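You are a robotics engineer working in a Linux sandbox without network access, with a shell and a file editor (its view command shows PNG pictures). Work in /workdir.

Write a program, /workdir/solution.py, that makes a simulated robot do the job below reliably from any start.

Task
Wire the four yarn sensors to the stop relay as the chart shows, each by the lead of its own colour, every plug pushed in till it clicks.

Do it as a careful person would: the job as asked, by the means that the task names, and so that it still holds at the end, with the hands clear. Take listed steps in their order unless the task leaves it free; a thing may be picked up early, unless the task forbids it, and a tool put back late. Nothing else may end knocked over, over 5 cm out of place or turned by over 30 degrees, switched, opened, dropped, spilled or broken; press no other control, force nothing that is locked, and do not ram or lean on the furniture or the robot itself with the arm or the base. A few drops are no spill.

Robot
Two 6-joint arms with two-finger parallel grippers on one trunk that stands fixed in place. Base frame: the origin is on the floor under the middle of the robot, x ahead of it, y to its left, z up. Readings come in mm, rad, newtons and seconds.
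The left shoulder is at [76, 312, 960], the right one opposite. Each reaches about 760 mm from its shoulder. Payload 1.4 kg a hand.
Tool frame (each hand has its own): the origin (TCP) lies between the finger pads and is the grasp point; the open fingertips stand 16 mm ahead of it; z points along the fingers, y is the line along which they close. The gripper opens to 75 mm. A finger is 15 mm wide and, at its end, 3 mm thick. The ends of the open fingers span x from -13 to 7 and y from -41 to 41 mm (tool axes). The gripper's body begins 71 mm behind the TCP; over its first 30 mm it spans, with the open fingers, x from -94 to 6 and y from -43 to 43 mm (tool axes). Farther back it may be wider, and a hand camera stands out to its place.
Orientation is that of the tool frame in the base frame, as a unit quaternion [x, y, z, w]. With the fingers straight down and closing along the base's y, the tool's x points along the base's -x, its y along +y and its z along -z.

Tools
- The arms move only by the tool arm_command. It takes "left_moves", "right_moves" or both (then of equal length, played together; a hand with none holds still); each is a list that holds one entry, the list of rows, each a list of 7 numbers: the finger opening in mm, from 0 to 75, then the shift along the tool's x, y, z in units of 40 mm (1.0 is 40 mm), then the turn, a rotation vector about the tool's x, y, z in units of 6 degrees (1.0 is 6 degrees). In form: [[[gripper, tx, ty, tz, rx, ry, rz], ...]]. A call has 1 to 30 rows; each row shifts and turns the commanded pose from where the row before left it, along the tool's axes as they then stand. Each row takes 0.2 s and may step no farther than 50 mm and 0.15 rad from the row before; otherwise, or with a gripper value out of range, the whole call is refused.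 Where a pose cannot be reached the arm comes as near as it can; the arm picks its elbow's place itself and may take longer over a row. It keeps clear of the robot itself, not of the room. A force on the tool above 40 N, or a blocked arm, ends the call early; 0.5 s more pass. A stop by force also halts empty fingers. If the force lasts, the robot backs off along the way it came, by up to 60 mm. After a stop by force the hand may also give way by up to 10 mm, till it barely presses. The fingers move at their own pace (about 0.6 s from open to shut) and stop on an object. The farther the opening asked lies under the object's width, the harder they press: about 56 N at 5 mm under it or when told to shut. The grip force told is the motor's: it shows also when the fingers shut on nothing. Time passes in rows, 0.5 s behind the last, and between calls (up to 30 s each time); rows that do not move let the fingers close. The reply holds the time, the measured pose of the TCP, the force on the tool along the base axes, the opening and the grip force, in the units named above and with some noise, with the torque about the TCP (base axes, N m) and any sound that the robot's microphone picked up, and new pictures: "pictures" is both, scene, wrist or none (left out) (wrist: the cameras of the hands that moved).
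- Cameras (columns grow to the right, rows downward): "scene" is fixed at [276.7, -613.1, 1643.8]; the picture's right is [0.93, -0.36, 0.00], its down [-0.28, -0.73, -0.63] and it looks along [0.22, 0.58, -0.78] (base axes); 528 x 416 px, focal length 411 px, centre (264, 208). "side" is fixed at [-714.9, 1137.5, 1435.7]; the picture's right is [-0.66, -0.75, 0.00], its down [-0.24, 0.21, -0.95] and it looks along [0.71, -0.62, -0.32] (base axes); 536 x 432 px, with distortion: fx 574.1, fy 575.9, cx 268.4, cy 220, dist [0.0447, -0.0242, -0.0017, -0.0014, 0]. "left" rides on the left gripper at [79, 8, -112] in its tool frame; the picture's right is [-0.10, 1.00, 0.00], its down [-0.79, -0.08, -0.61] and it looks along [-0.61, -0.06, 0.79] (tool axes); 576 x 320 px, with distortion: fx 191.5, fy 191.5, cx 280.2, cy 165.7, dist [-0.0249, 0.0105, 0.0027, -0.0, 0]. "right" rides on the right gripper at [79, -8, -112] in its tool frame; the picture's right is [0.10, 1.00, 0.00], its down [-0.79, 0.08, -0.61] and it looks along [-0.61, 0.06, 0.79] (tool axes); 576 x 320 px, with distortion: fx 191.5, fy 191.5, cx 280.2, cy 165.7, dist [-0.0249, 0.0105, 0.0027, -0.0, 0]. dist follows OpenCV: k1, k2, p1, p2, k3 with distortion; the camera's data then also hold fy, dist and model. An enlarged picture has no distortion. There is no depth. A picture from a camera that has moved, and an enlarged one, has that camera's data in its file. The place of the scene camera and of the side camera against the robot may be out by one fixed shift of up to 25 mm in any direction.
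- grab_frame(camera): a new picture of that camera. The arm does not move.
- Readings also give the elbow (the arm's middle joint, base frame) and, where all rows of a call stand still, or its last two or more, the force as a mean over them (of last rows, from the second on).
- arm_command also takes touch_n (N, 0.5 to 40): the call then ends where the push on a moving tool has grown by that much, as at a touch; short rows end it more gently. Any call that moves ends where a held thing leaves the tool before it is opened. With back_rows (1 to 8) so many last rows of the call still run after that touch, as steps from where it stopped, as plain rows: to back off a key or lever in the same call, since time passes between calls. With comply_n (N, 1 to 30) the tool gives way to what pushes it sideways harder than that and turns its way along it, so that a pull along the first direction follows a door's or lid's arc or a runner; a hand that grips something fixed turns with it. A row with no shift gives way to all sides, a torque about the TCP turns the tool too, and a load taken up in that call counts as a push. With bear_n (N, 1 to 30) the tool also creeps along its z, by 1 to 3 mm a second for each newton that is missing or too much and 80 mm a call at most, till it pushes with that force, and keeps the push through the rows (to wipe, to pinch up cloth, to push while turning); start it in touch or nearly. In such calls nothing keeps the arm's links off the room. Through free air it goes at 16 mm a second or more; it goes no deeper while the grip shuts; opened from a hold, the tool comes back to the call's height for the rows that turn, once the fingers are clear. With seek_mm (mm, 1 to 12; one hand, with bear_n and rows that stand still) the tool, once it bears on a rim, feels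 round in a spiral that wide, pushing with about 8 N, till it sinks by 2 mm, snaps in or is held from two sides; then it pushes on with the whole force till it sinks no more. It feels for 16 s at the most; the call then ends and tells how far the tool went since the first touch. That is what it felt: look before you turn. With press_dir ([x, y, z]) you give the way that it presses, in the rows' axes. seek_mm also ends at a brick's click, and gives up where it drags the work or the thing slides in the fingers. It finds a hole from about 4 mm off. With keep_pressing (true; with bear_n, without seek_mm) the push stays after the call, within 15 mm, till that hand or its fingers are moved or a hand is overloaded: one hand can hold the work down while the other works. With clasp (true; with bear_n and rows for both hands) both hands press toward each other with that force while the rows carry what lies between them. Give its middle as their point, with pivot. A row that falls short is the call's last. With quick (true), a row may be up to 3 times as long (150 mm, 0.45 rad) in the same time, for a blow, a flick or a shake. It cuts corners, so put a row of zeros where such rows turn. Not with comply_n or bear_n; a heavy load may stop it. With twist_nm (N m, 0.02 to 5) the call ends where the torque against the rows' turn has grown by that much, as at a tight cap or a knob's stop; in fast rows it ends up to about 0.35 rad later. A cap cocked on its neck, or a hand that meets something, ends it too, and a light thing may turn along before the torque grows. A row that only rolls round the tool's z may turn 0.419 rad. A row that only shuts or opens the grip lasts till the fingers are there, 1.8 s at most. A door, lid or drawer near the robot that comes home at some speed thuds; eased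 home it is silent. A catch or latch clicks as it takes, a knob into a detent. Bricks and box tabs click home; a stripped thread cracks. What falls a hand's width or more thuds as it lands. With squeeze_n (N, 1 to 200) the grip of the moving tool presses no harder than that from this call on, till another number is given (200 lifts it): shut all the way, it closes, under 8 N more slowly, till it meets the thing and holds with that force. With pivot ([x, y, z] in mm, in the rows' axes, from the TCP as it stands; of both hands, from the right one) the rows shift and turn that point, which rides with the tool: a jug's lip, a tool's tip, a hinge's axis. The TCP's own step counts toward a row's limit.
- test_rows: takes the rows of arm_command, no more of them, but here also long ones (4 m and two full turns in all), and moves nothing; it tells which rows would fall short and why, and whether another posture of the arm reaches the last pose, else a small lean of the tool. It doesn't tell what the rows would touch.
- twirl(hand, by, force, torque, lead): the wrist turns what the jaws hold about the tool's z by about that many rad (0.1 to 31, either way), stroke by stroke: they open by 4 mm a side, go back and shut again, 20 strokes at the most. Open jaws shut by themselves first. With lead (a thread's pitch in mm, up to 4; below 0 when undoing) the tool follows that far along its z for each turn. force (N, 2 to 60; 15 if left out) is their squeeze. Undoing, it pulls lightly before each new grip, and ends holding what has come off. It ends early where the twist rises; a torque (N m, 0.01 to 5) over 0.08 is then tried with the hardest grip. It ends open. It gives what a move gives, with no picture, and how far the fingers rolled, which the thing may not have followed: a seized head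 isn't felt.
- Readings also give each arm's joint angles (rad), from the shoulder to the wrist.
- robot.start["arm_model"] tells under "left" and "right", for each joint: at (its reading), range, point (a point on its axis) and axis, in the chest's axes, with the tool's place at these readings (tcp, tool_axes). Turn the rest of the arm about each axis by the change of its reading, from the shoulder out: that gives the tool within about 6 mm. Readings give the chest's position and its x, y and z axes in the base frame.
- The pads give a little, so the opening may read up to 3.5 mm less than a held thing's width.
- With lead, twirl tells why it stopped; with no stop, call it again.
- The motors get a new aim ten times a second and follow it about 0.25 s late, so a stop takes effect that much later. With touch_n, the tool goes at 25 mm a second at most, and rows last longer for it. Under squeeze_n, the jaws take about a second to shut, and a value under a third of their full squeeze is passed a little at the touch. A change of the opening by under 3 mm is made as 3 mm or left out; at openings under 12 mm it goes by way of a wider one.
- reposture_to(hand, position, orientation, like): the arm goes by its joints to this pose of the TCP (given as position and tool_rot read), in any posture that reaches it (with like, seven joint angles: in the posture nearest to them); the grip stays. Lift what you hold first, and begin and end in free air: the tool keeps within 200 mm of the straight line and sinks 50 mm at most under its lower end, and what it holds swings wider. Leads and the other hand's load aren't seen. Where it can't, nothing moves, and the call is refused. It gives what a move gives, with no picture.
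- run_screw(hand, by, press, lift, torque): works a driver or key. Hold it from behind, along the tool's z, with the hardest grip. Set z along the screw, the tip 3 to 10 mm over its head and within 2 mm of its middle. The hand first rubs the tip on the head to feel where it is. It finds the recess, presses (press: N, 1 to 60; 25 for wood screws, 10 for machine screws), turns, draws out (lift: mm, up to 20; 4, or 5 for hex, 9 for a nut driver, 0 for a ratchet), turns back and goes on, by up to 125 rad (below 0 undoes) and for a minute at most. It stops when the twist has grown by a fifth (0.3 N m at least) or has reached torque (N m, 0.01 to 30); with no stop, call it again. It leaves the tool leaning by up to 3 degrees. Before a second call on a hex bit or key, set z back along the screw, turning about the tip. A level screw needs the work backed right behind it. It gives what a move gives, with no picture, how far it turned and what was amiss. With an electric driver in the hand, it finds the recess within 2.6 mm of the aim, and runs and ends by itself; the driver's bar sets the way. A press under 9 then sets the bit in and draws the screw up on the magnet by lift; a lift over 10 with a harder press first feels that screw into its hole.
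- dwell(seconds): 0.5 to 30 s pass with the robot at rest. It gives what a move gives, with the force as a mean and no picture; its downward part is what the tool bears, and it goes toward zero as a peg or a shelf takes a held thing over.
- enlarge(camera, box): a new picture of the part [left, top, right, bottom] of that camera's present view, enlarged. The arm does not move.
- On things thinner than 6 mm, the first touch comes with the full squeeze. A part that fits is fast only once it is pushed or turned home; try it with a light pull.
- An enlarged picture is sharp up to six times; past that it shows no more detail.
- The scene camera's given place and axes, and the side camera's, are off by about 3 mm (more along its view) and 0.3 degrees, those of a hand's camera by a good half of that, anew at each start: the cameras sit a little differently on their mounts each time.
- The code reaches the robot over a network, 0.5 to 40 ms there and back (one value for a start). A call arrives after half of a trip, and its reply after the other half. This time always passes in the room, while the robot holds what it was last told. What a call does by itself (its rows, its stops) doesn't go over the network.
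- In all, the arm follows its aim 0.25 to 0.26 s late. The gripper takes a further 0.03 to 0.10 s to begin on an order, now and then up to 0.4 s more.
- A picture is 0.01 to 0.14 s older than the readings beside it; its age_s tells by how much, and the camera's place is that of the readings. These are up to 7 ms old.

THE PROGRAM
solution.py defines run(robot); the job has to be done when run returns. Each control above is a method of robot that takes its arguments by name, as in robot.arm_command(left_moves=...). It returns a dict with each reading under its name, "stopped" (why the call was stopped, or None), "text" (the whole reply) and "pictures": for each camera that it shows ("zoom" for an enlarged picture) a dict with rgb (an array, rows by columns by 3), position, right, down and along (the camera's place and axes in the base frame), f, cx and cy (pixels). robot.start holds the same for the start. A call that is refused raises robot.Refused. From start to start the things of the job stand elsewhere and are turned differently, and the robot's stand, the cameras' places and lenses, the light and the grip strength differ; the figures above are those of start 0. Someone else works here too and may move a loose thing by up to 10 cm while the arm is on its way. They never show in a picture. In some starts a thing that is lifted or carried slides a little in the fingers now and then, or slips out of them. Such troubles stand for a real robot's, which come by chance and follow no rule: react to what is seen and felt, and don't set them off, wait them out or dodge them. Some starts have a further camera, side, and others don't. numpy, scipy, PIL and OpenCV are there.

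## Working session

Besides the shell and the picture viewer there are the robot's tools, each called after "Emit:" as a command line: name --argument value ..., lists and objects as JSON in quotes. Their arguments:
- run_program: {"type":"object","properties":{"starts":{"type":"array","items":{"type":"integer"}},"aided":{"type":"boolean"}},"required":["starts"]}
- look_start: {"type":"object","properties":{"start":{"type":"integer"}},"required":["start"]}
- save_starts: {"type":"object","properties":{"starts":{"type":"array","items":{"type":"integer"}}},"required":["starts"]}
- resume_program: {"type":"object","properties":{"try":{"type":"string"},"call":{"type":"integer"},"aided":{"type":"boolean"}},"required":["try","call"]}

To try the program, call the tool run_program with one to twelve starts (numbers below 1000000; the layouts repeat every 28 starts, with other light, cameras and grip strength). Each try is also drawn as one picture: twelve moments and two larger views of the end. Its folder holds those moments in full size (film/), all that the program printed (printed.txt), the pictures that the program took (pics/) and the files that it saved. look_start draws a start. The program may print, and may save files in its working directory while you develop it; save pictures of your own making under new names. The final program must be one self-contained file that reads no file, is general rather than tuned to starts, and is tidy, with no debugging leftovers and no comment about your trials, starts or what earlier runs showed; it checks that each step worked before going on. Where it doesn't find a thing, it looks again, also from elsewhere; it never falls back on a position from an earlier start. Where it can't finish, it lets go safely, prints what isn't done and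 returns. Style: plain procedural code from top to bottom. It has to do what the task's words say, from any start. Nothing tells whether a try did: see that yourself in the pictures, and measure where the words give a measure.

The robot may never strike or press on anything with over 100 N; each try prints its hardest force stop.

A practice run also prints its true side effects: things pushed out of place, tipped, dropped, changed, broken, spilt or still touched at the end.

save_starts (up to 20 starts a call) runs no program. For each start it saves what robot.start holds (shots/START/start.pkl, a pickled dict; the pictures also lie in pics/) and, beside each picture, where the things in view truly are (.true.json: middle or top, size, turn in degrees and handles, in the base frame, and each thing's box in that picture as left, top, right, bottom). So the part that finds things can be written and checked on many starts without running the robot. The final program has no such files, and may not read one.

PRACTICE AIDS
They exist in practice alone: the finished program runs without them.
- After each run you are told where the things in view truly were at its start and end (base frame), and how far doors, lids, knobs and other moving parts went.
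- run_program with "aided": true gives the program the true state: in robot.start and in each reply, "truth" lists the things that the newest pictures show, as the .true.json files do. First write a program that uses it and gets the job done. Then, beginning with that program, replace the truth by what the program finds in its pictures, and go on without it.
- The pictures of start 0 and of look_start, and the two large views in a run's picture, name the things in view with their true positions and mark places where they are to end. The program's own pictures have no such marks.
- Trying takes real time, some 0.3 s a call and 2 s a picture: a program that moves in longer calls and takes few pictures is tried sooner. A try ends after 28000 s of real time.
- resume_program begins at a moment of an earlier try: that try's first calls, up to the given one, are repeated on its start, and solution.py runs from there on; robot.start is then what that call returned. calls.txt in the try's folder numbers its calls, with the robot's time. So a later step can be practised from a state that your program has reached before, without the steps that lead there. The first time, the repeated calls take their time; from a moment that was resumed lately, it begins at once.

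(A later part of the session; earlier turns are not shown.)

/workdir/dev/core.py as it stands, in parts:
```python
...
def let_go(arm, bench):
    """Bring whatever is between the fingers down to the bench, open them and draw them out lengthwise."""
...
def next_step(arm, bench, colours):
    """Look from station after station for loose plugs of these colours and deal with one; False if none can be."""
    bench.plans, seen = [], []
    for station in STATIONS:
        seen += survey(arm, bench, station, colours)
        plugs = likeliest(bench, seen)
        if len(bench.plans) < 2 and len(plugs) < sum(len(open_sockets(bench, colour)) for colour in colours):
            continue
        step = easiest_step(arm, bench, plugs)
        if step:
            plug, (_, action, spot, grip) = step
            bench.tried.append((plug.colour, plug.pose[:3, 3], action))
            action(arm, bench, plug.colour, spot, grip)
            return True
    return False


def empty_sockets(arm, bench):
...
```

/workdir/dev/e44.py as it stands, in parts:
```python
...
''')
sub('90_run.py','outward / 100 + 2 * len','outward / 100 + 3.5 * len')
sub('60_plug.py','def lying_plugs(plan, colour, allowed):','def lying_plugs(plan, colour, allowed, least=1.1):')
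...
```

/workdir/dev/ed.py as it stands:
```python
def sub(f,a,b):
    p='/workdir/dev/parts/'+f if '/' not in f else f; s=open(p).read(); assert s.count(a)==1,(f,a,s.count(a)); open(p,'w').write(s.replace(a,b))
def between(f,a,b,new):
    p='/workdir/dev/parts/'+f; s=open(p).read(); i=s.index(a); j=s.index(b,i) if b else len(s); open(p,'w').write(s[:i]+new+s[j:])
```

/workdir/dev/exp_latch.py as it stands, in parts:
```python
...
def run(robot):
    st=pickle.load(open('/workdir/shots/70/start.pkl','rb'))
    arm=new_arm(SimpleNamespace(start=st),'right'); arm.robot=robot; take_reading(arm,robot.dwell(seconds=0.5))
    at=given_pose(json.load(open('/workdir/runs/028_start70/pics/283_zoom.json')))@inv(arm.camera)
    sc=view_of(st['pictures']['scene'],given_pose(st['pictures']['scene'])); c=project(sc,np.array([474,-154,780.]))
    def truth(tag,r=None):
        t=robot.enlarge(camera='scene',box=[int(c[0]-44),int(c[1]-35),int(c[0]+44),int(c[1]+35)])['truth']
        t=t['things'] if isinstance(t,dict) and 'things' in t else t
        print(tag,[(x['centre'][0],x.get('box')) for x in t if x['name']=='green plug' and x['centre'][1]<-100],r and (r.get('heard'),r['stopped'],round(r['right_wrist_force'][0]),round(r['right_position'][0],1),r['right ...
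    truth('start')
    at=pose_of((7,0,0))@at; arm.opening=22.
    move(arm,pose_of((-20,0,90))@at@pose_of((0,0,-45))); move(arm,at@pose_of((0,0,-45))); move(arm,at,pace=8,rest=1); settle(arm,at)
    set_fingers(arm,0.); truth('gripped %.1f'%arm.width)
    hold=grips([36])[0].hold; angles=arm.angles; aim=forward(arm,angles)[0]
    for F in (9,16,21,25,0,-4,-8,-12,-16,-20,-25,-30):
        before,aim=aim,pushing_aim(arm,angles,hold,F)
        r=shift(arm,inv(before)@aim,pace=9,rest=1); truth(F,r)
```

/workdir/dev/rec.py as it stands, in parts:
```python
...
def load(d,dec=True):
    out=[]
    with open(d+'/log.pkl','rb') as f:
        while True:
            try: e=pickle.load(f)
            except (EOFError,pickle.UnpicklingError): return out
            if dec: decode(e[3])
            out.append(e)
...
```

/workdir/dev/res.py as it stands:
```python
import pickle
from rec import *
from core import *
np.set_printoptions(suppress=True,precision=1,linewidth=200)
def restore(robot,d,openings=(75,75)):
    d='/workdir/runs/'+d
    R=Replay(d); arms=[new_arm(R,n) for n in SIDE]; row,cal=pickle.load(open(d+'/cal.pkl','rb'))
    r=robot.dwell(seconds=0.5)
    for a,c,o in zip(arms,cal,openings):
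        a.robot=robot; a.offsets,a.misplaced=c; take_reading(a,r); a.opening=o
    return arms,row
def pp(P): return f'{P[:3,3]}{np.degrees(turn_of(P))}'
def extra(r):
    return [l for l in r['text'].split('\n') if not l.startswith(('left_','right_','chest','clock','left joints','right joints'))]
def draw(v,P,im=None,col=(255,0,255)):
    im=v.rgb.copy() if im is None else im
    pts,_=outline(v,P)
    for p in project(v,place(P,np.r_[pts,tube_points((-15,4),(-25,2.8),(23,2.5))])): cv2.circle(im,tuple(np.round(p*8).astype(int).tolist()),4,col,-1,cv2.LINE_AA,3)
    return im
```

View /workdir/dev/v/b.png

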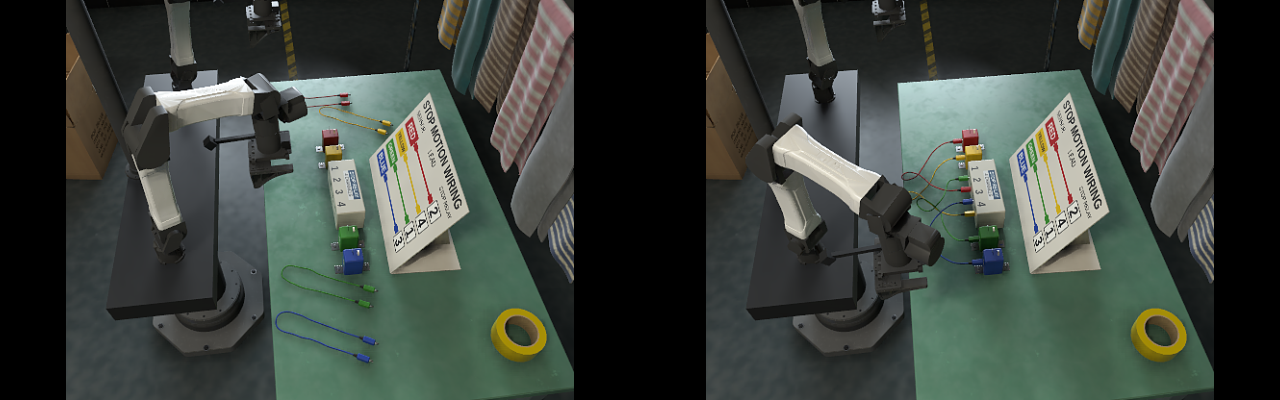

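Emit:
run_program --starts '[1141,1149,1178,1216,1236,1266,1296,1332,1364,1395,1427,1438]'

```text
start 1141: the program ran to its end; ended at 558 s after 444 calls; force stops 0; side effects: none; picture: runs/033_start1141/film.png
truly, at the start (base frame, mm): red lead middle [439.0, 389.0, 742.0]; red plug middle [572.0, 417.0, 746.0], turned -87.0 degrees; red plug middle [574.0, 370.0, 746.0], turned -84.0 degrees; yellow lead middle [515.0, 360.0, 743.0]; yellow plug middle [634.0, 408.0, 746.0], turned -85.0 degrees; yellow plug middle [659.0, 367.0, 746.0], turned -80.0 degrees; green lead middle [660.0, -160.0, 742.0]; green plug middle [784.0, -220.0, 746.0], turned -126.0 degrees; green plug middle [757.0, -257.0, 746.0], turned -126.0 degrees; blue lead middle [552.0, -474.0, 742.0]; blue plug middle [647.0, -375.0, 746.0], turned -53.0 degrees; blue plug middle [674.0, -412.0, 746.0], turned -53.0 degrees
truly, at the end (base frame, mm): red lead middle [367.0, 177.0, 757.0]; red plug middle [475.0, 73.0, 780.0], turned -90.0 degrees; red plug middle [475.0, 278.0, 780.0], turned -90.0 degrees; yellow lead middle [371.0, 95.0, 755.0]; yellow plug middle [474.0, -17.0, 779.0], turned -91.0 degrees; yellow plug middle [475.0, 204.0, 779.0], turned -90.0 degrees; green lead middle [366.0, -6.0, 764.0]; green plug middle [474.0, 117.0, 780.0], turned 92.0 degrees; green plug middle [474.0, -104.0, 780.0], turned -90.0 degrees; blue lead middle [373.0, -74.0, 754.0]; blue plug middle [475.0, -178.0, 780.0], turned -90.0 degrees; blue plug middle [474.0, 27.0, 779.0], turned -90.0 degrees
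Wired, all plugs clicked: red to 2, yellow to 4, green to 1, blue to 3

start 1149: the program ran to its end; ended at 485 s after 394 calls; force stops 0; side effects: none; picture: runs/033_start1149/film.png
truly, at the start (base frame, mm): red lead middle [492.0, 422.0, 742.0]; red plug middle [627.0, 442.0, 746.0], turned -91.0 degrees; red plug middle [626.0, 396.0, 746.0], turned -91.0 degrees; yellow lead middle [468.0, 230.0, 742.0]; yellow plug middle [575.0, 312.0, 746.0], turned -56.0 degrees; yellow plug middle [601.0, 274.0, 746.0], turned -56.0 degrees; green lead middle [600.0, -426.0, 745.0]; green plug middle [715.0, -356.0, 746.0], turned -69.0 degrees; green plug middle [732.0, -399.0, 746.0], turned -69.0 degrees; blue lead middle [521.0, -422.0, 742.0]; blue plug middle [658.0, -421.0, 746.0], turned -99.0 degrees; blue plug middle [651.0, -466.0, 746.0], turned -99.0 degrees
truly, at the end (base frame, mm): red lead middle [367.0, 79.0, 755.0]; red plug middle [475.0, -27.0, 779.0], turned -90.0 degrees; red plug middle [475.0, 178.0, 780.0], turned -90.0 degrees; yellow lead middle [419.0, 29.0, 765.0]; yellow plug middle [475.0, 104.0, 780.0], turned -90.0 degrees; yellow plug middle [475.0, -117.0, 780.0], turned -91.0 degrees; green lead middle [372.0, -128.0, 767.0]; green plug middle [474.0, -205.0, 780.0], turned -88.0 degrees; green plug middle [474.0, 17.0, 780.0], turned -88.0 degrees; blue lead middle [428.0, -210.0, 772.0]; blue plug middle [475.0, -72.0, 780.0], turned 132.0 degrees; blue plug middle [475.0, -278.0, 780.0], turned -91.0 degrees
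Wired, all plugs clicked: red to 2, yellow to 4, green to 1, blue to 3

start 1178: the program ran to its end; ended at 447 s after 371 calls; force stops 0; side effects: none; picture: runs/033_start1178/film.png
truly, at the start (base frame, mm): red lead middle [596.0, 260.0, 747.0]; red plug middle [691.0, 351.0, 746.0], turned -56.0 degrees; red plug middle [716.0, 313.0, 746.0], turned -56.0 degrees; yellow lead middle [539.0, 293.0, 742.0]; yellow plug middle [673.0, 262.0, 746.0], turned -113.0 degrees; yellow plug middle [655.0, 220.0, 746.0], turned -113.0 degrees; green lead middle [468.0, -434.0, 742.0]; green plug middle [573.0, -347.0, 746.0], turned -60.0 degrees; green plug middle [596.0, -387.0, 746.0], turned -60.0 degrees; blue lead middle [546.0, -358.0, 744.0]; blue plug middle [682.0, -374.0, 746.0], turned -114.0 degrees; blue plug middle [663.0, -416.0, 746.0], turned -114.0 degrees
truly, at the end (base frame, mm): red lead middle [452.0, 113.0, 778.0]; red plug middle [475.0, 178.0, 780.0], turned -90.0 degrees; red plug middle [475.0, -27.0, 780.0], turned 89.0 degrees; yellow lead middle [377.0, 21.0, 756.0]; yellow plug middle [474.0, -117.0, 779.0], turned -92.0 degrees; yellow plug middle [475.0, 104.0, 780.0], turned -90.0 degrees; green lead middle [370.0, -97.0, 758.0]; green plug middle [475.0, -204.0, 780.0], turned -91.0 degrees; green plug middle [474.0, 17.0, 780.0], turned -88.0 degrees; blue lead middle [376.0, -179.0, 757.0]; blue plug middle [475.0, -278.0, 780.0], turned -91.0 degrees; blue plug middle [475.0, -72.0, 780.0], turned -90.0 degrees
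Wired, all plugs clicked: red to 2, yellow to 4, green to 1, blue to 3

start 1216: the program ran to its end; ended at 748 s after 562 calls; force stops 0; side effects: none; picture: runs/033_start1216/film.png
truly, at the start (base frame, mm): red lead middle [637.0, 382.0, 742.0]; red plug middle [757.0, 420.0, 746.0], turned -64.0 degrees; red plug middle [777.0, 378.0, 746.0], turned -64.0 degrees; yellow lead middle [421.0, 344.0, 742.0]; yellow plug middle [558.0, 353.0, 746.0], turned -96.0 degrees; yellow plug middle [553.0, 308.0, 746.0], turned -96.0 degrees; green lead middle [612.0, -229.0, 743.0]; green plug middle [731.0, -209.0, 746.0], turned -91.0 degrees; green plug middle [730.0, -255.0, 746.0], turned -91.0 degrees; blue lead middle [577.0, -319.0, 742.0]; blue plug middle [708.0, -357.0, 746.0], turned -116.0 degrees; blue plug middle [688.0, -399.0, 746.0], turned -116.0 degrees
truly, at the end (base frame, mm): red lead middle [463.0, 139.0, 772.0]; red plug middle [475.0, 228.0, 780.0], turned -90.0 degrees; red plug middle [475.0, 23.0, 780.0], turned 90.0 degrees; yellow lead middle [373.0, 46.0, 753.0]; yellow plug middle [474.0, -67.0, 779.0], turned -91.0 degrees; yellow plug middle [475.0, 154.0, 780.0], turned -90.0 degrees; green lead middle [459.0, -90.0, 789.0]; green plug middle [474.0, 67.0, 780.0], turned 92.0 degrees; green plug middle [474.0, -154.0, 780.0], turned -90.0 degrees; blue lead middle [423.0, -157.0, 753.0]; blue plug middle [475.0, -228.0, 780.0], turned -90.0 degrees; blue plug middle [475.0, -22.0, 780.0], turned -90.0 degrees
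Wired, all plugs clicked: red to 2, yellow to 4, green to 1, blue to 3

start 1236: the program ran to its end; ended at 481 s after 389 calls; force stops 0; side effects: none; picture: runs/033_start1236/film.png
truly, at the start (base frame, mm): red lead middle [484.0, 416.0, 742.0]; red plug middle [619.0, 391.0, 746.0], turned -110.0 degrees; red plug middle [603.0, 347.0, 746.0], turned -110.0 degrees; yellow lead middle [641.0, 226.0, 742.0]; yellow plug middle [765.0, 273.0, 746.0], turned -69.0 degrees; yellow plug middle [781.0, 230.0, 746.0], turned -69.0 degrees; green lead middle [428.0, -428.0, 742.0]; green plug middle [536.0, -345.0, 746.0], turned -62.0 degrees; green plug middle [558.0, -385.0, 746.0], turned -62.0 degrees; blue lead middle [480.0, -516.0, 742.0]; blue plug middle [604.0, -459.0, 746.0], turned -75.0 degrees; blue plug middle [616.0, -503.0, 746.0], turned -75.0 degrees
truly, at the end (base frame, mm): red lead middle [369.0, 77.0, 754.0]; red plug middle [475.0, -27.0, 780.0], turned -91.0 degrees; red plug middle [474.0, 178.0, 779.0], turned -89.0 degrees; yellow lead middle [369.0, -5.0, 756.0]; yellow plug middle [474.0, -117.0, 780.0], turned -93.0 degrees; yellow plug middle [475.0, 104.0, 780.0], turned -89.0 degrees; green lead middle [371.0, -96.0, 758.0]; green plug middle [475.0, -204.0, 780.0], turned -90.0 degrees; green plug middle [475.0, 17.0, 780.0], turned -89.0 degrees; blue lead middle [367.0, -177.0, 757.0]; blue plug middle [474.0, -278.0, 779.0], turned -90.0 degrees; blue plug middle [475.0, -72.0, 780.0], turned -90.0 degrees
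Wired, all plugs clicked: red to 2, yellow to 4, green to 1, blue to 3

start 1266: the program ran to its end; ended at 547 s after 459 calls; force stops 0; side effects: none; picture: runs/033_start1266/film.png
truly, at the start (base frame, mm): red lead middle [614.0, 400.0, 742.0]; red plug middle [744.0, 429.0, 746.0], turned -80.0 degrees; red plug middle [752.0, 384.0, 746.0], turned -80.0 degrees; yellow lead middle [466.0, 352.0, 742.0]; yellow plug middle [602.0, 364.0, 746.0], turned -94.0 degrees; yellow plug middle [599.0, 318.0, 746.0], turned -94.0 degrees; green lead middle [539.0, -281.0, 742.0]; green plug middle [670.0, -241.0, 746.0], turned -83.0 degrees; green plug middle [676.0, -287.0, 746.0], turned -83.0 degrees; blue lead middle [461.0, -364.0, 742.0]; blue plug middle [598.0, -361.0, 746.0], turned -98.0 degrees; blue plug middle [592.0, -406.0, 746.0], turned -98.0 degrees
truly, at the end (base frame, mm): red lead middle [463.0, 156.0, 779.0]; red plug middle [475.0, 278.0, 780.0], turned -90.0 degrees; red plug middle [475.0, 73.0, 780.0], turned -91.0 degrees; yellow lead middle [368.0, 93.0, 763.0]; yellow plug middle [474.0, -17.0, 780.0], turned -91.0 degrees; yellow plug middle [474.0, 204.0, 779.0], turned -90.0 degrees; green lead middle [372.0, 4.0, 757.0]; green plug middle [475.0, -104.0, 780.0], turned -90.0 degrees; green plug middle [473.0, 117.0, 779.0], turned -88.0 degrees; blue lead middle [367.0, -78.0, 757.0]; blue plug middle [475.0, -178.0, 780.0], turned -90.0 degrees; blue plug middle [475.0, 27.0, 780.0], turned -89.0 degrees
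Wired, all plugs clicked: red to 2, yellow to 4, green to 1, blue to 3

start 1296: the program ran to its end; ended at 520 s after 425 calls; force stops 0; side effects: none; picture: runs/033_start1296/film.png
truly, at the start (base frame, mm): red lead middle [611.0, 287.0, 742.0]; red plug middle [740.0, 331.0, 746.0], turned -80.0 degrees; red plug middle [748.0, 286.0, 746.0], turned -80.0 degrees; yellow lead middle [478.0, 272.0, 744.0]; yellow plug middle [593.0, 290.0, 746.0], turned -61.0 degrees; yellow plug middle [615.0, 249.0, 746.0], turned -62.0 degrees; green lead middle [413.0, -304.0, 742.0]; green plug middle [549.0, -324.0, 746.0], turned -108.0 degrees; green plug middle [535.0, -368.0, 746.0], turned -108.0 degrees; blue lead middle [563.0, -383.0, 742.0]; blue plug middle [673.0, -297.0, 746.0], turned -79.0 degrees; blue plug middle [682.0, -342.0, 746.0], turned -79.0 degrees
truly, at the end (base frame, mm): red lead middle [367.0, 127.0, 756.0]; red plug middle [475.0, 23.0, 780.0], turned -91.0 degrees; red plug middle [475.0, 228.0, 780.0], turned -89.0 degrees; yellow lead middle [388.0, 59.0, 766.0]; yellow plug middle [475.0, 154.0, 780.0], turned -90.0 degrees; yellow plug middle [475.0, -67.0, 780.0], turned -90.0 degrees; green lead middle [370.0, -45.0, 760.0]; green plug middle [475.0, -154.0, 780.0], turned -90.0 degrees; green plug middle [475.0, 67.0, 780.0], turned -89.0 degrees; blue lead middle [368.0, -125.0, 755.0]; blue plug middle [475.0, -228.0, 780.0], turned -90.0 degrees; blue plug middle [475.0, -23.0, 780.0], turned -90.0 degrees
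Wired, all plugs clicked: red to 2, yellow to 4, green to 1, blue to 3

start 1332: the program ran to its end; ended at 525 s after 405 calls; force stops 0; side effects: none; picture: runs/033_start1332/film.png
truly, at the start (base frame, mm): red lead middle [615.0, 370.0, 742.0]; red plug middle [750.0, 393.0, 746.0], turned -90.0 degrees; red plug middle [750.0, 347.0, 746.0], turned -90.0 degrees; yellow lead middle [531.0, 288.0, 742.0]; yellow plug middle [662.0, 315.0, 746.0], turned -81.0 degrees; yellow plug middle [669.0, 270.0, 746.0], turned -81.0 degrees; green lead middle [617.0, -311.0, 742.0]; green plug middle [748.0, -272.0, 746.0], turned -83.0 degrees; green plug middle [753.0, -318.0, 746.0], turned -83.0 degrees; blue lead middle [395.0, -477.0, 742.0]; blue plug middle [528.0, -444.0, 746.0], turned -86.0 degrees; blue plug middle [531.0, -490.0, 746.0], turned -86.0 degrees
truly, at the end (base frame, mm): red lead middle [368.0, 129.0, 754.0]; red plug middle [475.0, 23.0, 780.0], turned -90.0 degrees; red plug middle [475.0, 228.0, 780.0], turned -89.0 degrees; yellow lead middle [383.0, 49.0, 756.0]; yellow plug middle [474.0, -67.0, 779.0], turned -91.0 degrees; yellow plug middle [475.0, 154.0, 780.0], turned -90.0 degrees; green lead middle [353.0, -46.0, 756.0]; green plug middle [475.0, 67.0, 780.0], turned -89.0 degrees; green plug middle [475.0, -154.0, 780.0], turned -90.0 degrees; blue lead middle [368.0, -126.0, 756.0]; blue plug middle [475.0, -228.0, 780.0], turned -90.0 degrees; blue plug middle [475.0, -23.0, 780.0], turned -90.0 degrees
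Wired, all plugs clicked: red to 2, yellow to 4, green to 1, blue to 3

start 1364: the program ran to its end; ended at 504 s after 392 calls; force stops 0; side effects: none; picture: runs/033_start1364/film.png
truly, at the start (base frame, mm): red lead middle [617.0, 521.0, 742.0]; red plug middle [754.0, 500.0, 746.0], turned -107.0 degrees; red plug middle [736.0, 458.0, 746.0], turned -115.0 degrees; yellow lead middle [606.0, 454.0, 743.0]; yellow plug middle [727.0, 388.0, 746.0], turned -129.0 degrees; yellow plug middle [698.0, 352.0, 746.0], turned -130.0 degrees; green lead middle [561.0, -270.0, 742.0]; green plug middle [675.0, -194.0, 746.0], turned -66.0 degrees; green plug middle [694.0, -236.0, 746.0], turned -66.0 degrees; blue lead middle [385.0, -399.0, 742.0]; blue plug middle [511.0, -345.0, 746.0], turned -77.0 degrees; blue plug middle [521.0, -390.0, 746.0], turned -77.0 degrees
truly, at the end (base frame, mm): red lead middle [368.0, 179.0, 754.0]; red plug middle [475.0, 73.0, 780.0], turned -90.0 degrees; red plug middle [475.0, 278.0, 780.0], turned -89.0 degrees; yellow lead middle [370.0, 97.0, 754.0]; yellow plug middle [474.0, -17.0, 779.0], turned -91.0 degrees; yellow plug middle [475.0, 204.0, 780.0], turned -90.0 degrees; green lead middle [374.0, 5.0, 756.0]; green plug middle [475.0, -104.0, 780.0], turned -90.0 degrees; green plug middle [475.0, 117.0, 780.0], turned -90.0 degrees; blue lead middle [367.0, -76.0, 757.0]; blue plug middle [475.0, -178.0, 780.0], turned -90.0 degrees; blue plug middle [475.0, 27.0, 780.0], turned -90.0 degrees
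Wired, all plugs clicked: red to 2, yellow to 4, green to 1, blue to 3

start 1395: the program ran to its end; ended at 481 s after 396 calls; force stops 0; side effects: none; picture: runs/033_start1395/film.png
truly, at the start (base frame, mm): red lead middle [379.0, 287.0, 742.0]; red plug middle [512.0, 320.0, 746.0], turned -86.0 degrees; red plug middle [515.0, 274.0, 746.0], turned -86.0 degrees; yellow lead middle [510.0, 260.0, 771.0]; yellow plug middle [604.0, 340.0, 746.0], turned -59.0 degrees; yellow plug middle [628.0, 301.0, 746.0], turned -59.0 degrees; green lead middle [528.0, -321.0, 742.0]; green plug middle [664.0, -308.0, 746.0], turned -94.0 degrees; green plug middle [661.0, -354.0, 746.0], turned -94.0 degrees; blue lead middle [613.0, -444.0, 742.0]; blue plug middle [732.0, -376.0, 746.0], turned -70.0 degrees; blue plug middle [747.0, -420.0, 746.0], turned -70.0 degrees
truly, at the end (base frame, mm): red lead middle [369.0, 125.0, 758.0]; red plug middle [475.0, 228.0, 780.0], turned -90.0 degrees; red plug middle [474.0, 23.0, 779.0], turned -91.0 degrees; yellow lead middle [353.0, 40.0, 756.0]; yellow plug middle [475.0, 154.0, 780.0], turned -90.0 degrees; yellow plug middle [474.0, -67.0, 779.0], turned -91.0 degrees; green lead middle [368.0, -46.0, 760.0]; green plug middle [475.0, -154.0, 780.0], turned -90.0 degrees; green plug middle [474.0, 67.0, 779.0], turned -88.0 degrees; blue lead middle [367.0, -128.0, 757.0]; blue plug middle [475.0, -228.0, 780.0], turned -90.0 degrees; blue plug middle [474.0, -22.0, 779.0], turned -91.0 degrees
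Wired, all plugs clicked: red to 2, yellow to 4, green to 1, blue to 3

start 1427: the program ran to its end; ended at 548 s after 466 calls; force stops 0; side effects: none; picture: runs/033_start1427/film.png
truly, at the start (base frame, mm): red lead middle [593.0, 294.0, 744.0]; red plug middle [709.0, 361.0, 746.0], turned -67.0 degrees; red plug middle [726.0, 319.0, 746.0], turned -67.0 degrees; yellow lead middle [469.0, 366.0, 742.0]; yellow plug middle [596.0, 313.0, 746.0], turned -123.0 degrees; yellow plug middle [571.0, 274.0, 746.0], turned -123.0 degrees; green lead middle [528.0, -320.0, 742.0]; green plug middle [641.0, -243.0, 746.0], turned -98.0 degrees; green plug middle [635.0, -289.0, 746.0], turned -98.0 degrees; blue lead middle [633.0, -417.0, 742.0]; blue plug middle [770.0, -415.0, 746.0], turned -99.0 degrees; blue plug middle [762.0, -461.0, 746.0], turned -99.0 degrees
truly, at the end (base frame, mm): red lead middle [372.0, 76.0, 758.0]; red plug middle [475.0, 178.0, 780.0], turned -90.0 degrees; red plug middle [475.0, -27.0, 780.0], turned -91.0 degrees; yellow lead middle [371.0, -5.0, 754.0]; yellow plug middle [474.0, -117.0, 780.0], turned -91.0 degrees; yellow plug middle [474.0, 104.0, 779.0], turned -89.0 degrees; green lead middle [376.0, -105.0, 765.0]; green plug middle [475.0, 17.0, 779.0], turned 156.0 degrees; green plug middle [474.0, -204.0, 779.0], turned -91.0 degrees; blue lead middle [364.0, -176.0, 759.0]; blue plug middle [474.0, -278.0, 780.0], turned -91.0 degrees; blue plug middle [475.0, -73.0, 780.0], turned -90.0 degrees
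Wired, all plugs clicked: red to 2, yellow to 4, green to 1, blue to 3

start 1438: the program ran to its end; ended at 463 s after 388 calls; force stops 0; side effects: none; picture: runs/033_start1438/film.png
truly, at the start (base frame, mm): red lead middle [464.0, 365.0, 742.0]; red plug middle [599.0, 384.0, 746.0], turned -92.0 degrees; red plug middle [598.0, 338.0, 746.0], turned -92.0 degrees; yellow lead middle [595.0, 270.0, 742.0]; yellow plug middle [722.0, 219.0, 746.0], turned -122.0 degrees; yellow plug middle [698.0, 180.0, 746.0], turned -122.0 degrees; green lead middle [417.0, -358.0, 742.0]; green plug middle [548.0, -397.0, 746.0], turned -116.0 degrees; green plug middle [528.0, -438.0, 746.0], turned -116.0 degrees; blue lead middle [393.0, -493.0, 742.0]; blue plug middle [523.0, -535.0, 746.0], turned -118.0 degrees; blue plug middle [502.0, -576.0, 746.0], turned -118.0 degrees
truly, at the end (base frame, mm): red lead middle [368.0, 30.0, 755.0]; red plug middle [474.0, -77.0, 780.0], turned -91.0 degrees; red plug middle [475.0, 128.0, 780.0], turned -90.0 degrees; yellow lead middle [371.0, -53.0, 754.0]; yellow plug middle [474.0, -167.0, 780.0], turned -92.0 degrees; yellow plug middle [475.0, 54.0, 780.0], turned -90.0 degrees; green lead middle [379.0, -147.0, 761.0]; green plug middle [474.0, -33.0, 780.0], turned -89.0 degrees; green plug middle [475.0, -254.0, 780.0], turned -90.0 degrees; blue lead middle [366.0, -225.0, 759.0]; blue plug middle [475.0, -328.0, 779.0], turned -90.0 degrees; blue plug middle [475.0, -123.0, 779.0], turned -90.0 degrees
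Wired, all plugs clicked: red to 2, yellow to 4, green to 1, blue to 3
```

```bash
cd /workdir; cp solution.py dev/final_033.py; cp -r dev/parts dev/parts_033; python3 - <<'E'
import glob,cv2,numpy as np,json
rows=[]
for s in (1216,1266,1178,1149):
    fs=sorted(glob.glob(f'runs/033_start{s}/pics/*zoom.png'))[-2:]
    rows.append(np.hstack([cv2.resize(cv2.imread(f),(720,400)) for f in fs]))
cv2.imwrite('dev/v/b.png',np.vstack(rows))
calls=[l.split() for l in open('runs/033_start1266/calls.txt')]
en=[c[0] for c in calls if c[3]=='enlarge']
for n,f in zip(en,sorted(glob.glob('runs/033_start1266/pics/*zoom.json'))):
    d=json.load(open(f))
    if int(n)>300: print(n,*[round(x) for x in d['position']],end='; ')
E
```

```text
304 312 -333 1151; 305 312 -333 1151; 306 312 -334 1151; 307 312 -334 1151; 310 531 -289 859; 313 528 -294 816; 318 529 -297 816; 323 260 106 850; 325 288 101 822; 327 303 102 828; 329 311 103 833; 331 317 102 835; 333 322 102 837; 336 329 103 836; 349 263 105 855; 351 286 102 817; 353 305 105 824; 355 313 106 828; 357 318 106 829; 359 322 106 830; 362 327 106 832; 372 310 -334 1152; 373 310 -334 1152; 374 310 -334 1152; 375 310 -334 1152; 378 456 -348 856; 380 455 -354 818; 384 452 -354 815; 389 258 -145 842; 391 288 -180 822; 393 303 -182 824; 395 310 -182 828; 397 316 -183 830; 399 321 -182 831; 402 325 -181 832; 412 311 -330 1149; 413 311 -330 1149; 414 311 -330 1149; 415 311 -330 1149; 418 452 -354 859; 421 447 -354 817; 427 449 -350 815; 432 264 25 851; 434 287 20 822; 436 301 20 828; 438 310 23 830; 440 315 22 833; 442 319 23 833; 445 328 22 836; 455 283 194 933; 458 276 -86 932; 
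```

View /workdir/dev/v/b.png

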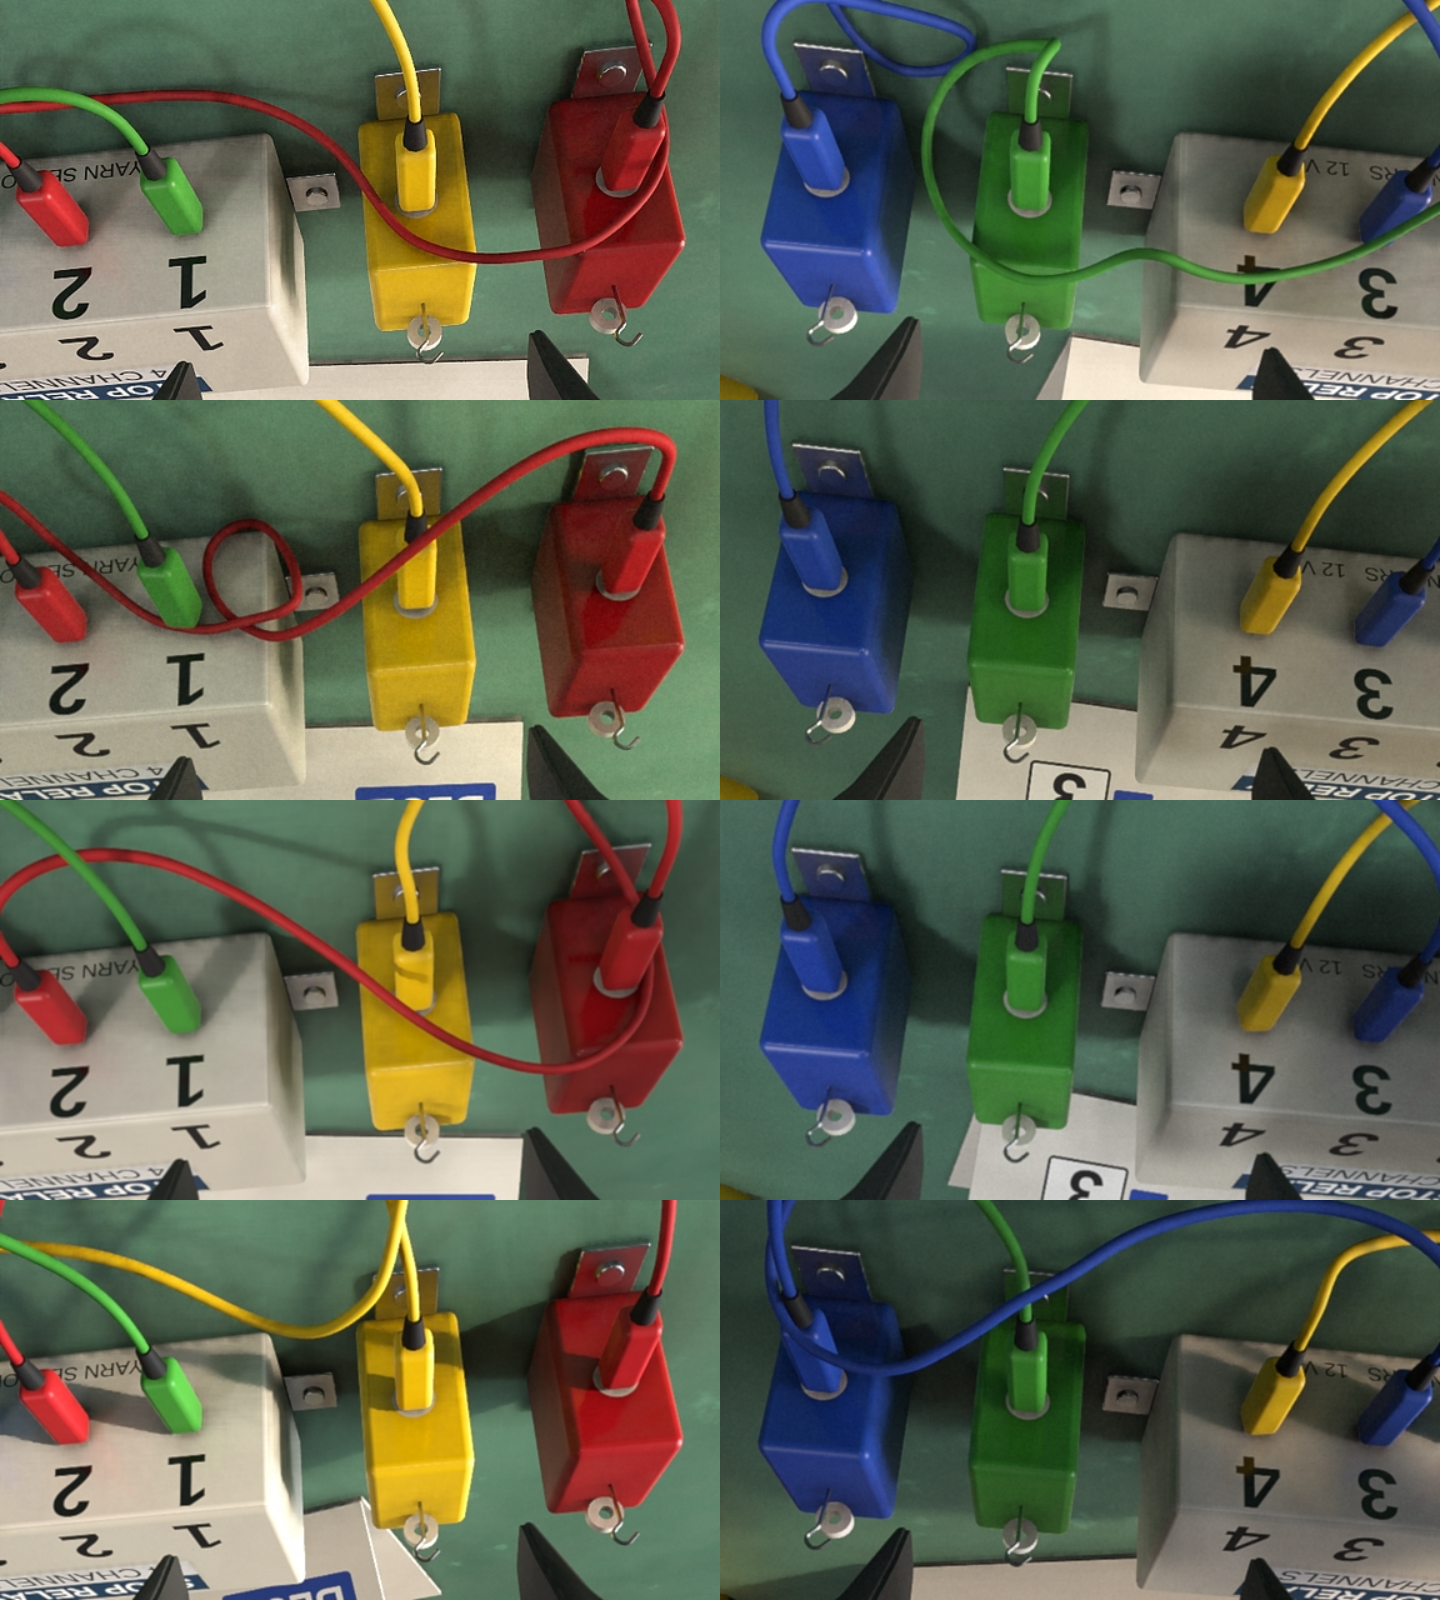

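Emit:
save_starts --starts '[1266]'

```text
shots/1266: start.pkl, pics/000_scene.true.json, pics/000_right.true.json, pics/000_left.true.json, pics/000_side.true.json
```

```bash
cd /workdir; python3 - <<'E'
import glob
calls=[l.split() for l in open('runs/033_start1266/calls.txt')]
en=[c[0] for c in calls if c[3]=='enlarge']
f=dict(zip(en,sorted(glob.glob('/workdir/runs/033_start1266/pics/*zoom.json'))))['362']
s=open('dev/exp_latch.py').read()
s=s.replace('shots/70/','shots/1266/').replace('/workdir/runs/028_start70/pics/283_zoom.json',f).replace('474,-154,780.','474,117,780.').replace("x['centre'][1]<-100","x['centre'][1]>50")
s=s.replace('(9,16,21,25,0,-4,-8,-12,-16,-20,-25,-30)','(-3,-6,-9,-12,-15,-18)').replace("truth(F,r)","truth(F,r)\n        if r.get('heard') or r['stopped']: break")
open('solution.py','w').write(s)
E
```

```text
(no output)
```

Emit:
resume_program --try "033_start1266" --call 459 --aided true

```text
start 1266: the program ran to its end; ended at 564 s after 16 calls; force stops 0; side effects: sm green lead b is still touched; picture: runs/035_start1266/film.png
truly, at the start (base frame, mm): red lead middle [614.0, 400.0, 742.0]; red plug middle [744.0, 429.0, 746.0], turned -80.0 degrees; red plug middle [752.0, 384.0, 746.0], turned -80.0 degrees; yellow lead middle [466.0, 352.0, 742.0]; yellow plug middle [602.0, 364.0, 746.0], turned -94.0 degrees; yellow plug middle [599.0, 318.0, 746.0], turned -94.0 degrees; green lead middle [539.0, -281.0, 742.0]; green plug middle [670.0, -241.0, 746.0], turned -83.0 degrees; green plug middle [676.0, -287.0, 746.0], turned -83.0 degrees; blue lead middle [461.0, -364.0, 742.0]; blue plug middle [598.0, -361.0, 746.0], turned -98.0 degrees; blue plug middle [592.0, -406.0, 746.0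], turned -98.0 degrees
truly, at the end (base frame, mm): red lead middle [447.0, 154.0, 772.0]; red plug middle [475.0, 278.0, 780.0], turned -90.0 degrees; red plug middle [475.0, 73.0, 780.0], turned -91.0 degrees; yellow lead middle [366.0, 92.0, 761.0]; yellow plug middle [474.0, -17.0, 780.0], turned -91.0 degrees; yellow plug middle [474.0, 204.0, 779.0], turned -90.0 degrees; green lead middle [342.0, -11.0, 753.0]; green plug middle [475.0, -104.0, 780.0], turned -90.0 degrees; green plug middle [390.0, 127.0, 749.0], turned -85.0 degrees; blue lead middle [367.0, -77.0, 758.0]; blue plug middle [475.0, -178.0, 780.0], turned -90.0 degrees; blue plug middle [475.0, 27.0, 780.0], turned -89.0 degrees; wiring chart middle [747.0, 57.0, 873.0], turned -96.0 degrees
start [(473.0, None)] None
gripped 12.1 [(473.0, None)] None
-3 [(472.0, None)] (None, None, 3, 463.2, 12.1)
-6 [(472.0, None)] (None, None, 8, 461.2, 12.0)
-9 [(471.0, None)] (None, None, 11, 458.3, 12.0)
-12 [(390.0, None)] ('pop', None, -1, 384.3, 12.0)
```

```bash
cd /workdir/dev; cat > e48.py <<'E'
from ed import *
sub('90_run.py','''            action(arm, bench, plug.colour, spot, grip)
''','''            try:
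                action(arm, bench, plug.colour, spot, grip)
            except arm.robot.Refused:
                let_go(arm, bench)
''')
E
python3 e48.py && bash build.sh; cp core.py ../solution.py; cd ..; diff solution.py dev/final_033.py; python3 - <<'E'
import ast,re
src=open('solution.py').read(); t=ast.parse(src)
names=[n.name for n in t.body if isinstance(n,ast.FunctionDef)]+[x.id for n in t.body if isinstance(n,ast.Assign) for x in n.targets]+[a.asname or a.name for n in t.body if isinstance(n,(ast.Import,ast.ImportFrom)) for a in n.names]
print('unused:',[n for n in names if len(re.findall(r'\b'+n+r'\b',src))<2])
for f in ast.walk(t):
    if isinstance(f,ast.FunctionDef):
        st={n.id for n in ast.walk(f) if isinstance(n,ast.Name) and isinstance(n.ctx,ast.Store)}|{a.arg for a in f.args.args}
        ld={n.id for n in ast.walk(f) if isinstance(n,ast.Name) and isinstance(n.ctx,ast.Load)}
        if st-ld-{'_'}: print(f.name,st-ld)
print('longest line',max(map(len,src.split('\n'))),'| file/truth use:',re.findall(r'open\(|truth|pickle|imwrite|sleep',src))
E
```

```text
1111,1114c1111
<             try:
<                 action(arm, bench, plug.colour, spot, grip)
<             except arm.robot.Refused:
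<                 let_go(arm, bench)
---
>             action(arm, bench, plug.colour, spot, grip)
unused: []
longest line 120 | file/truth use: []
```

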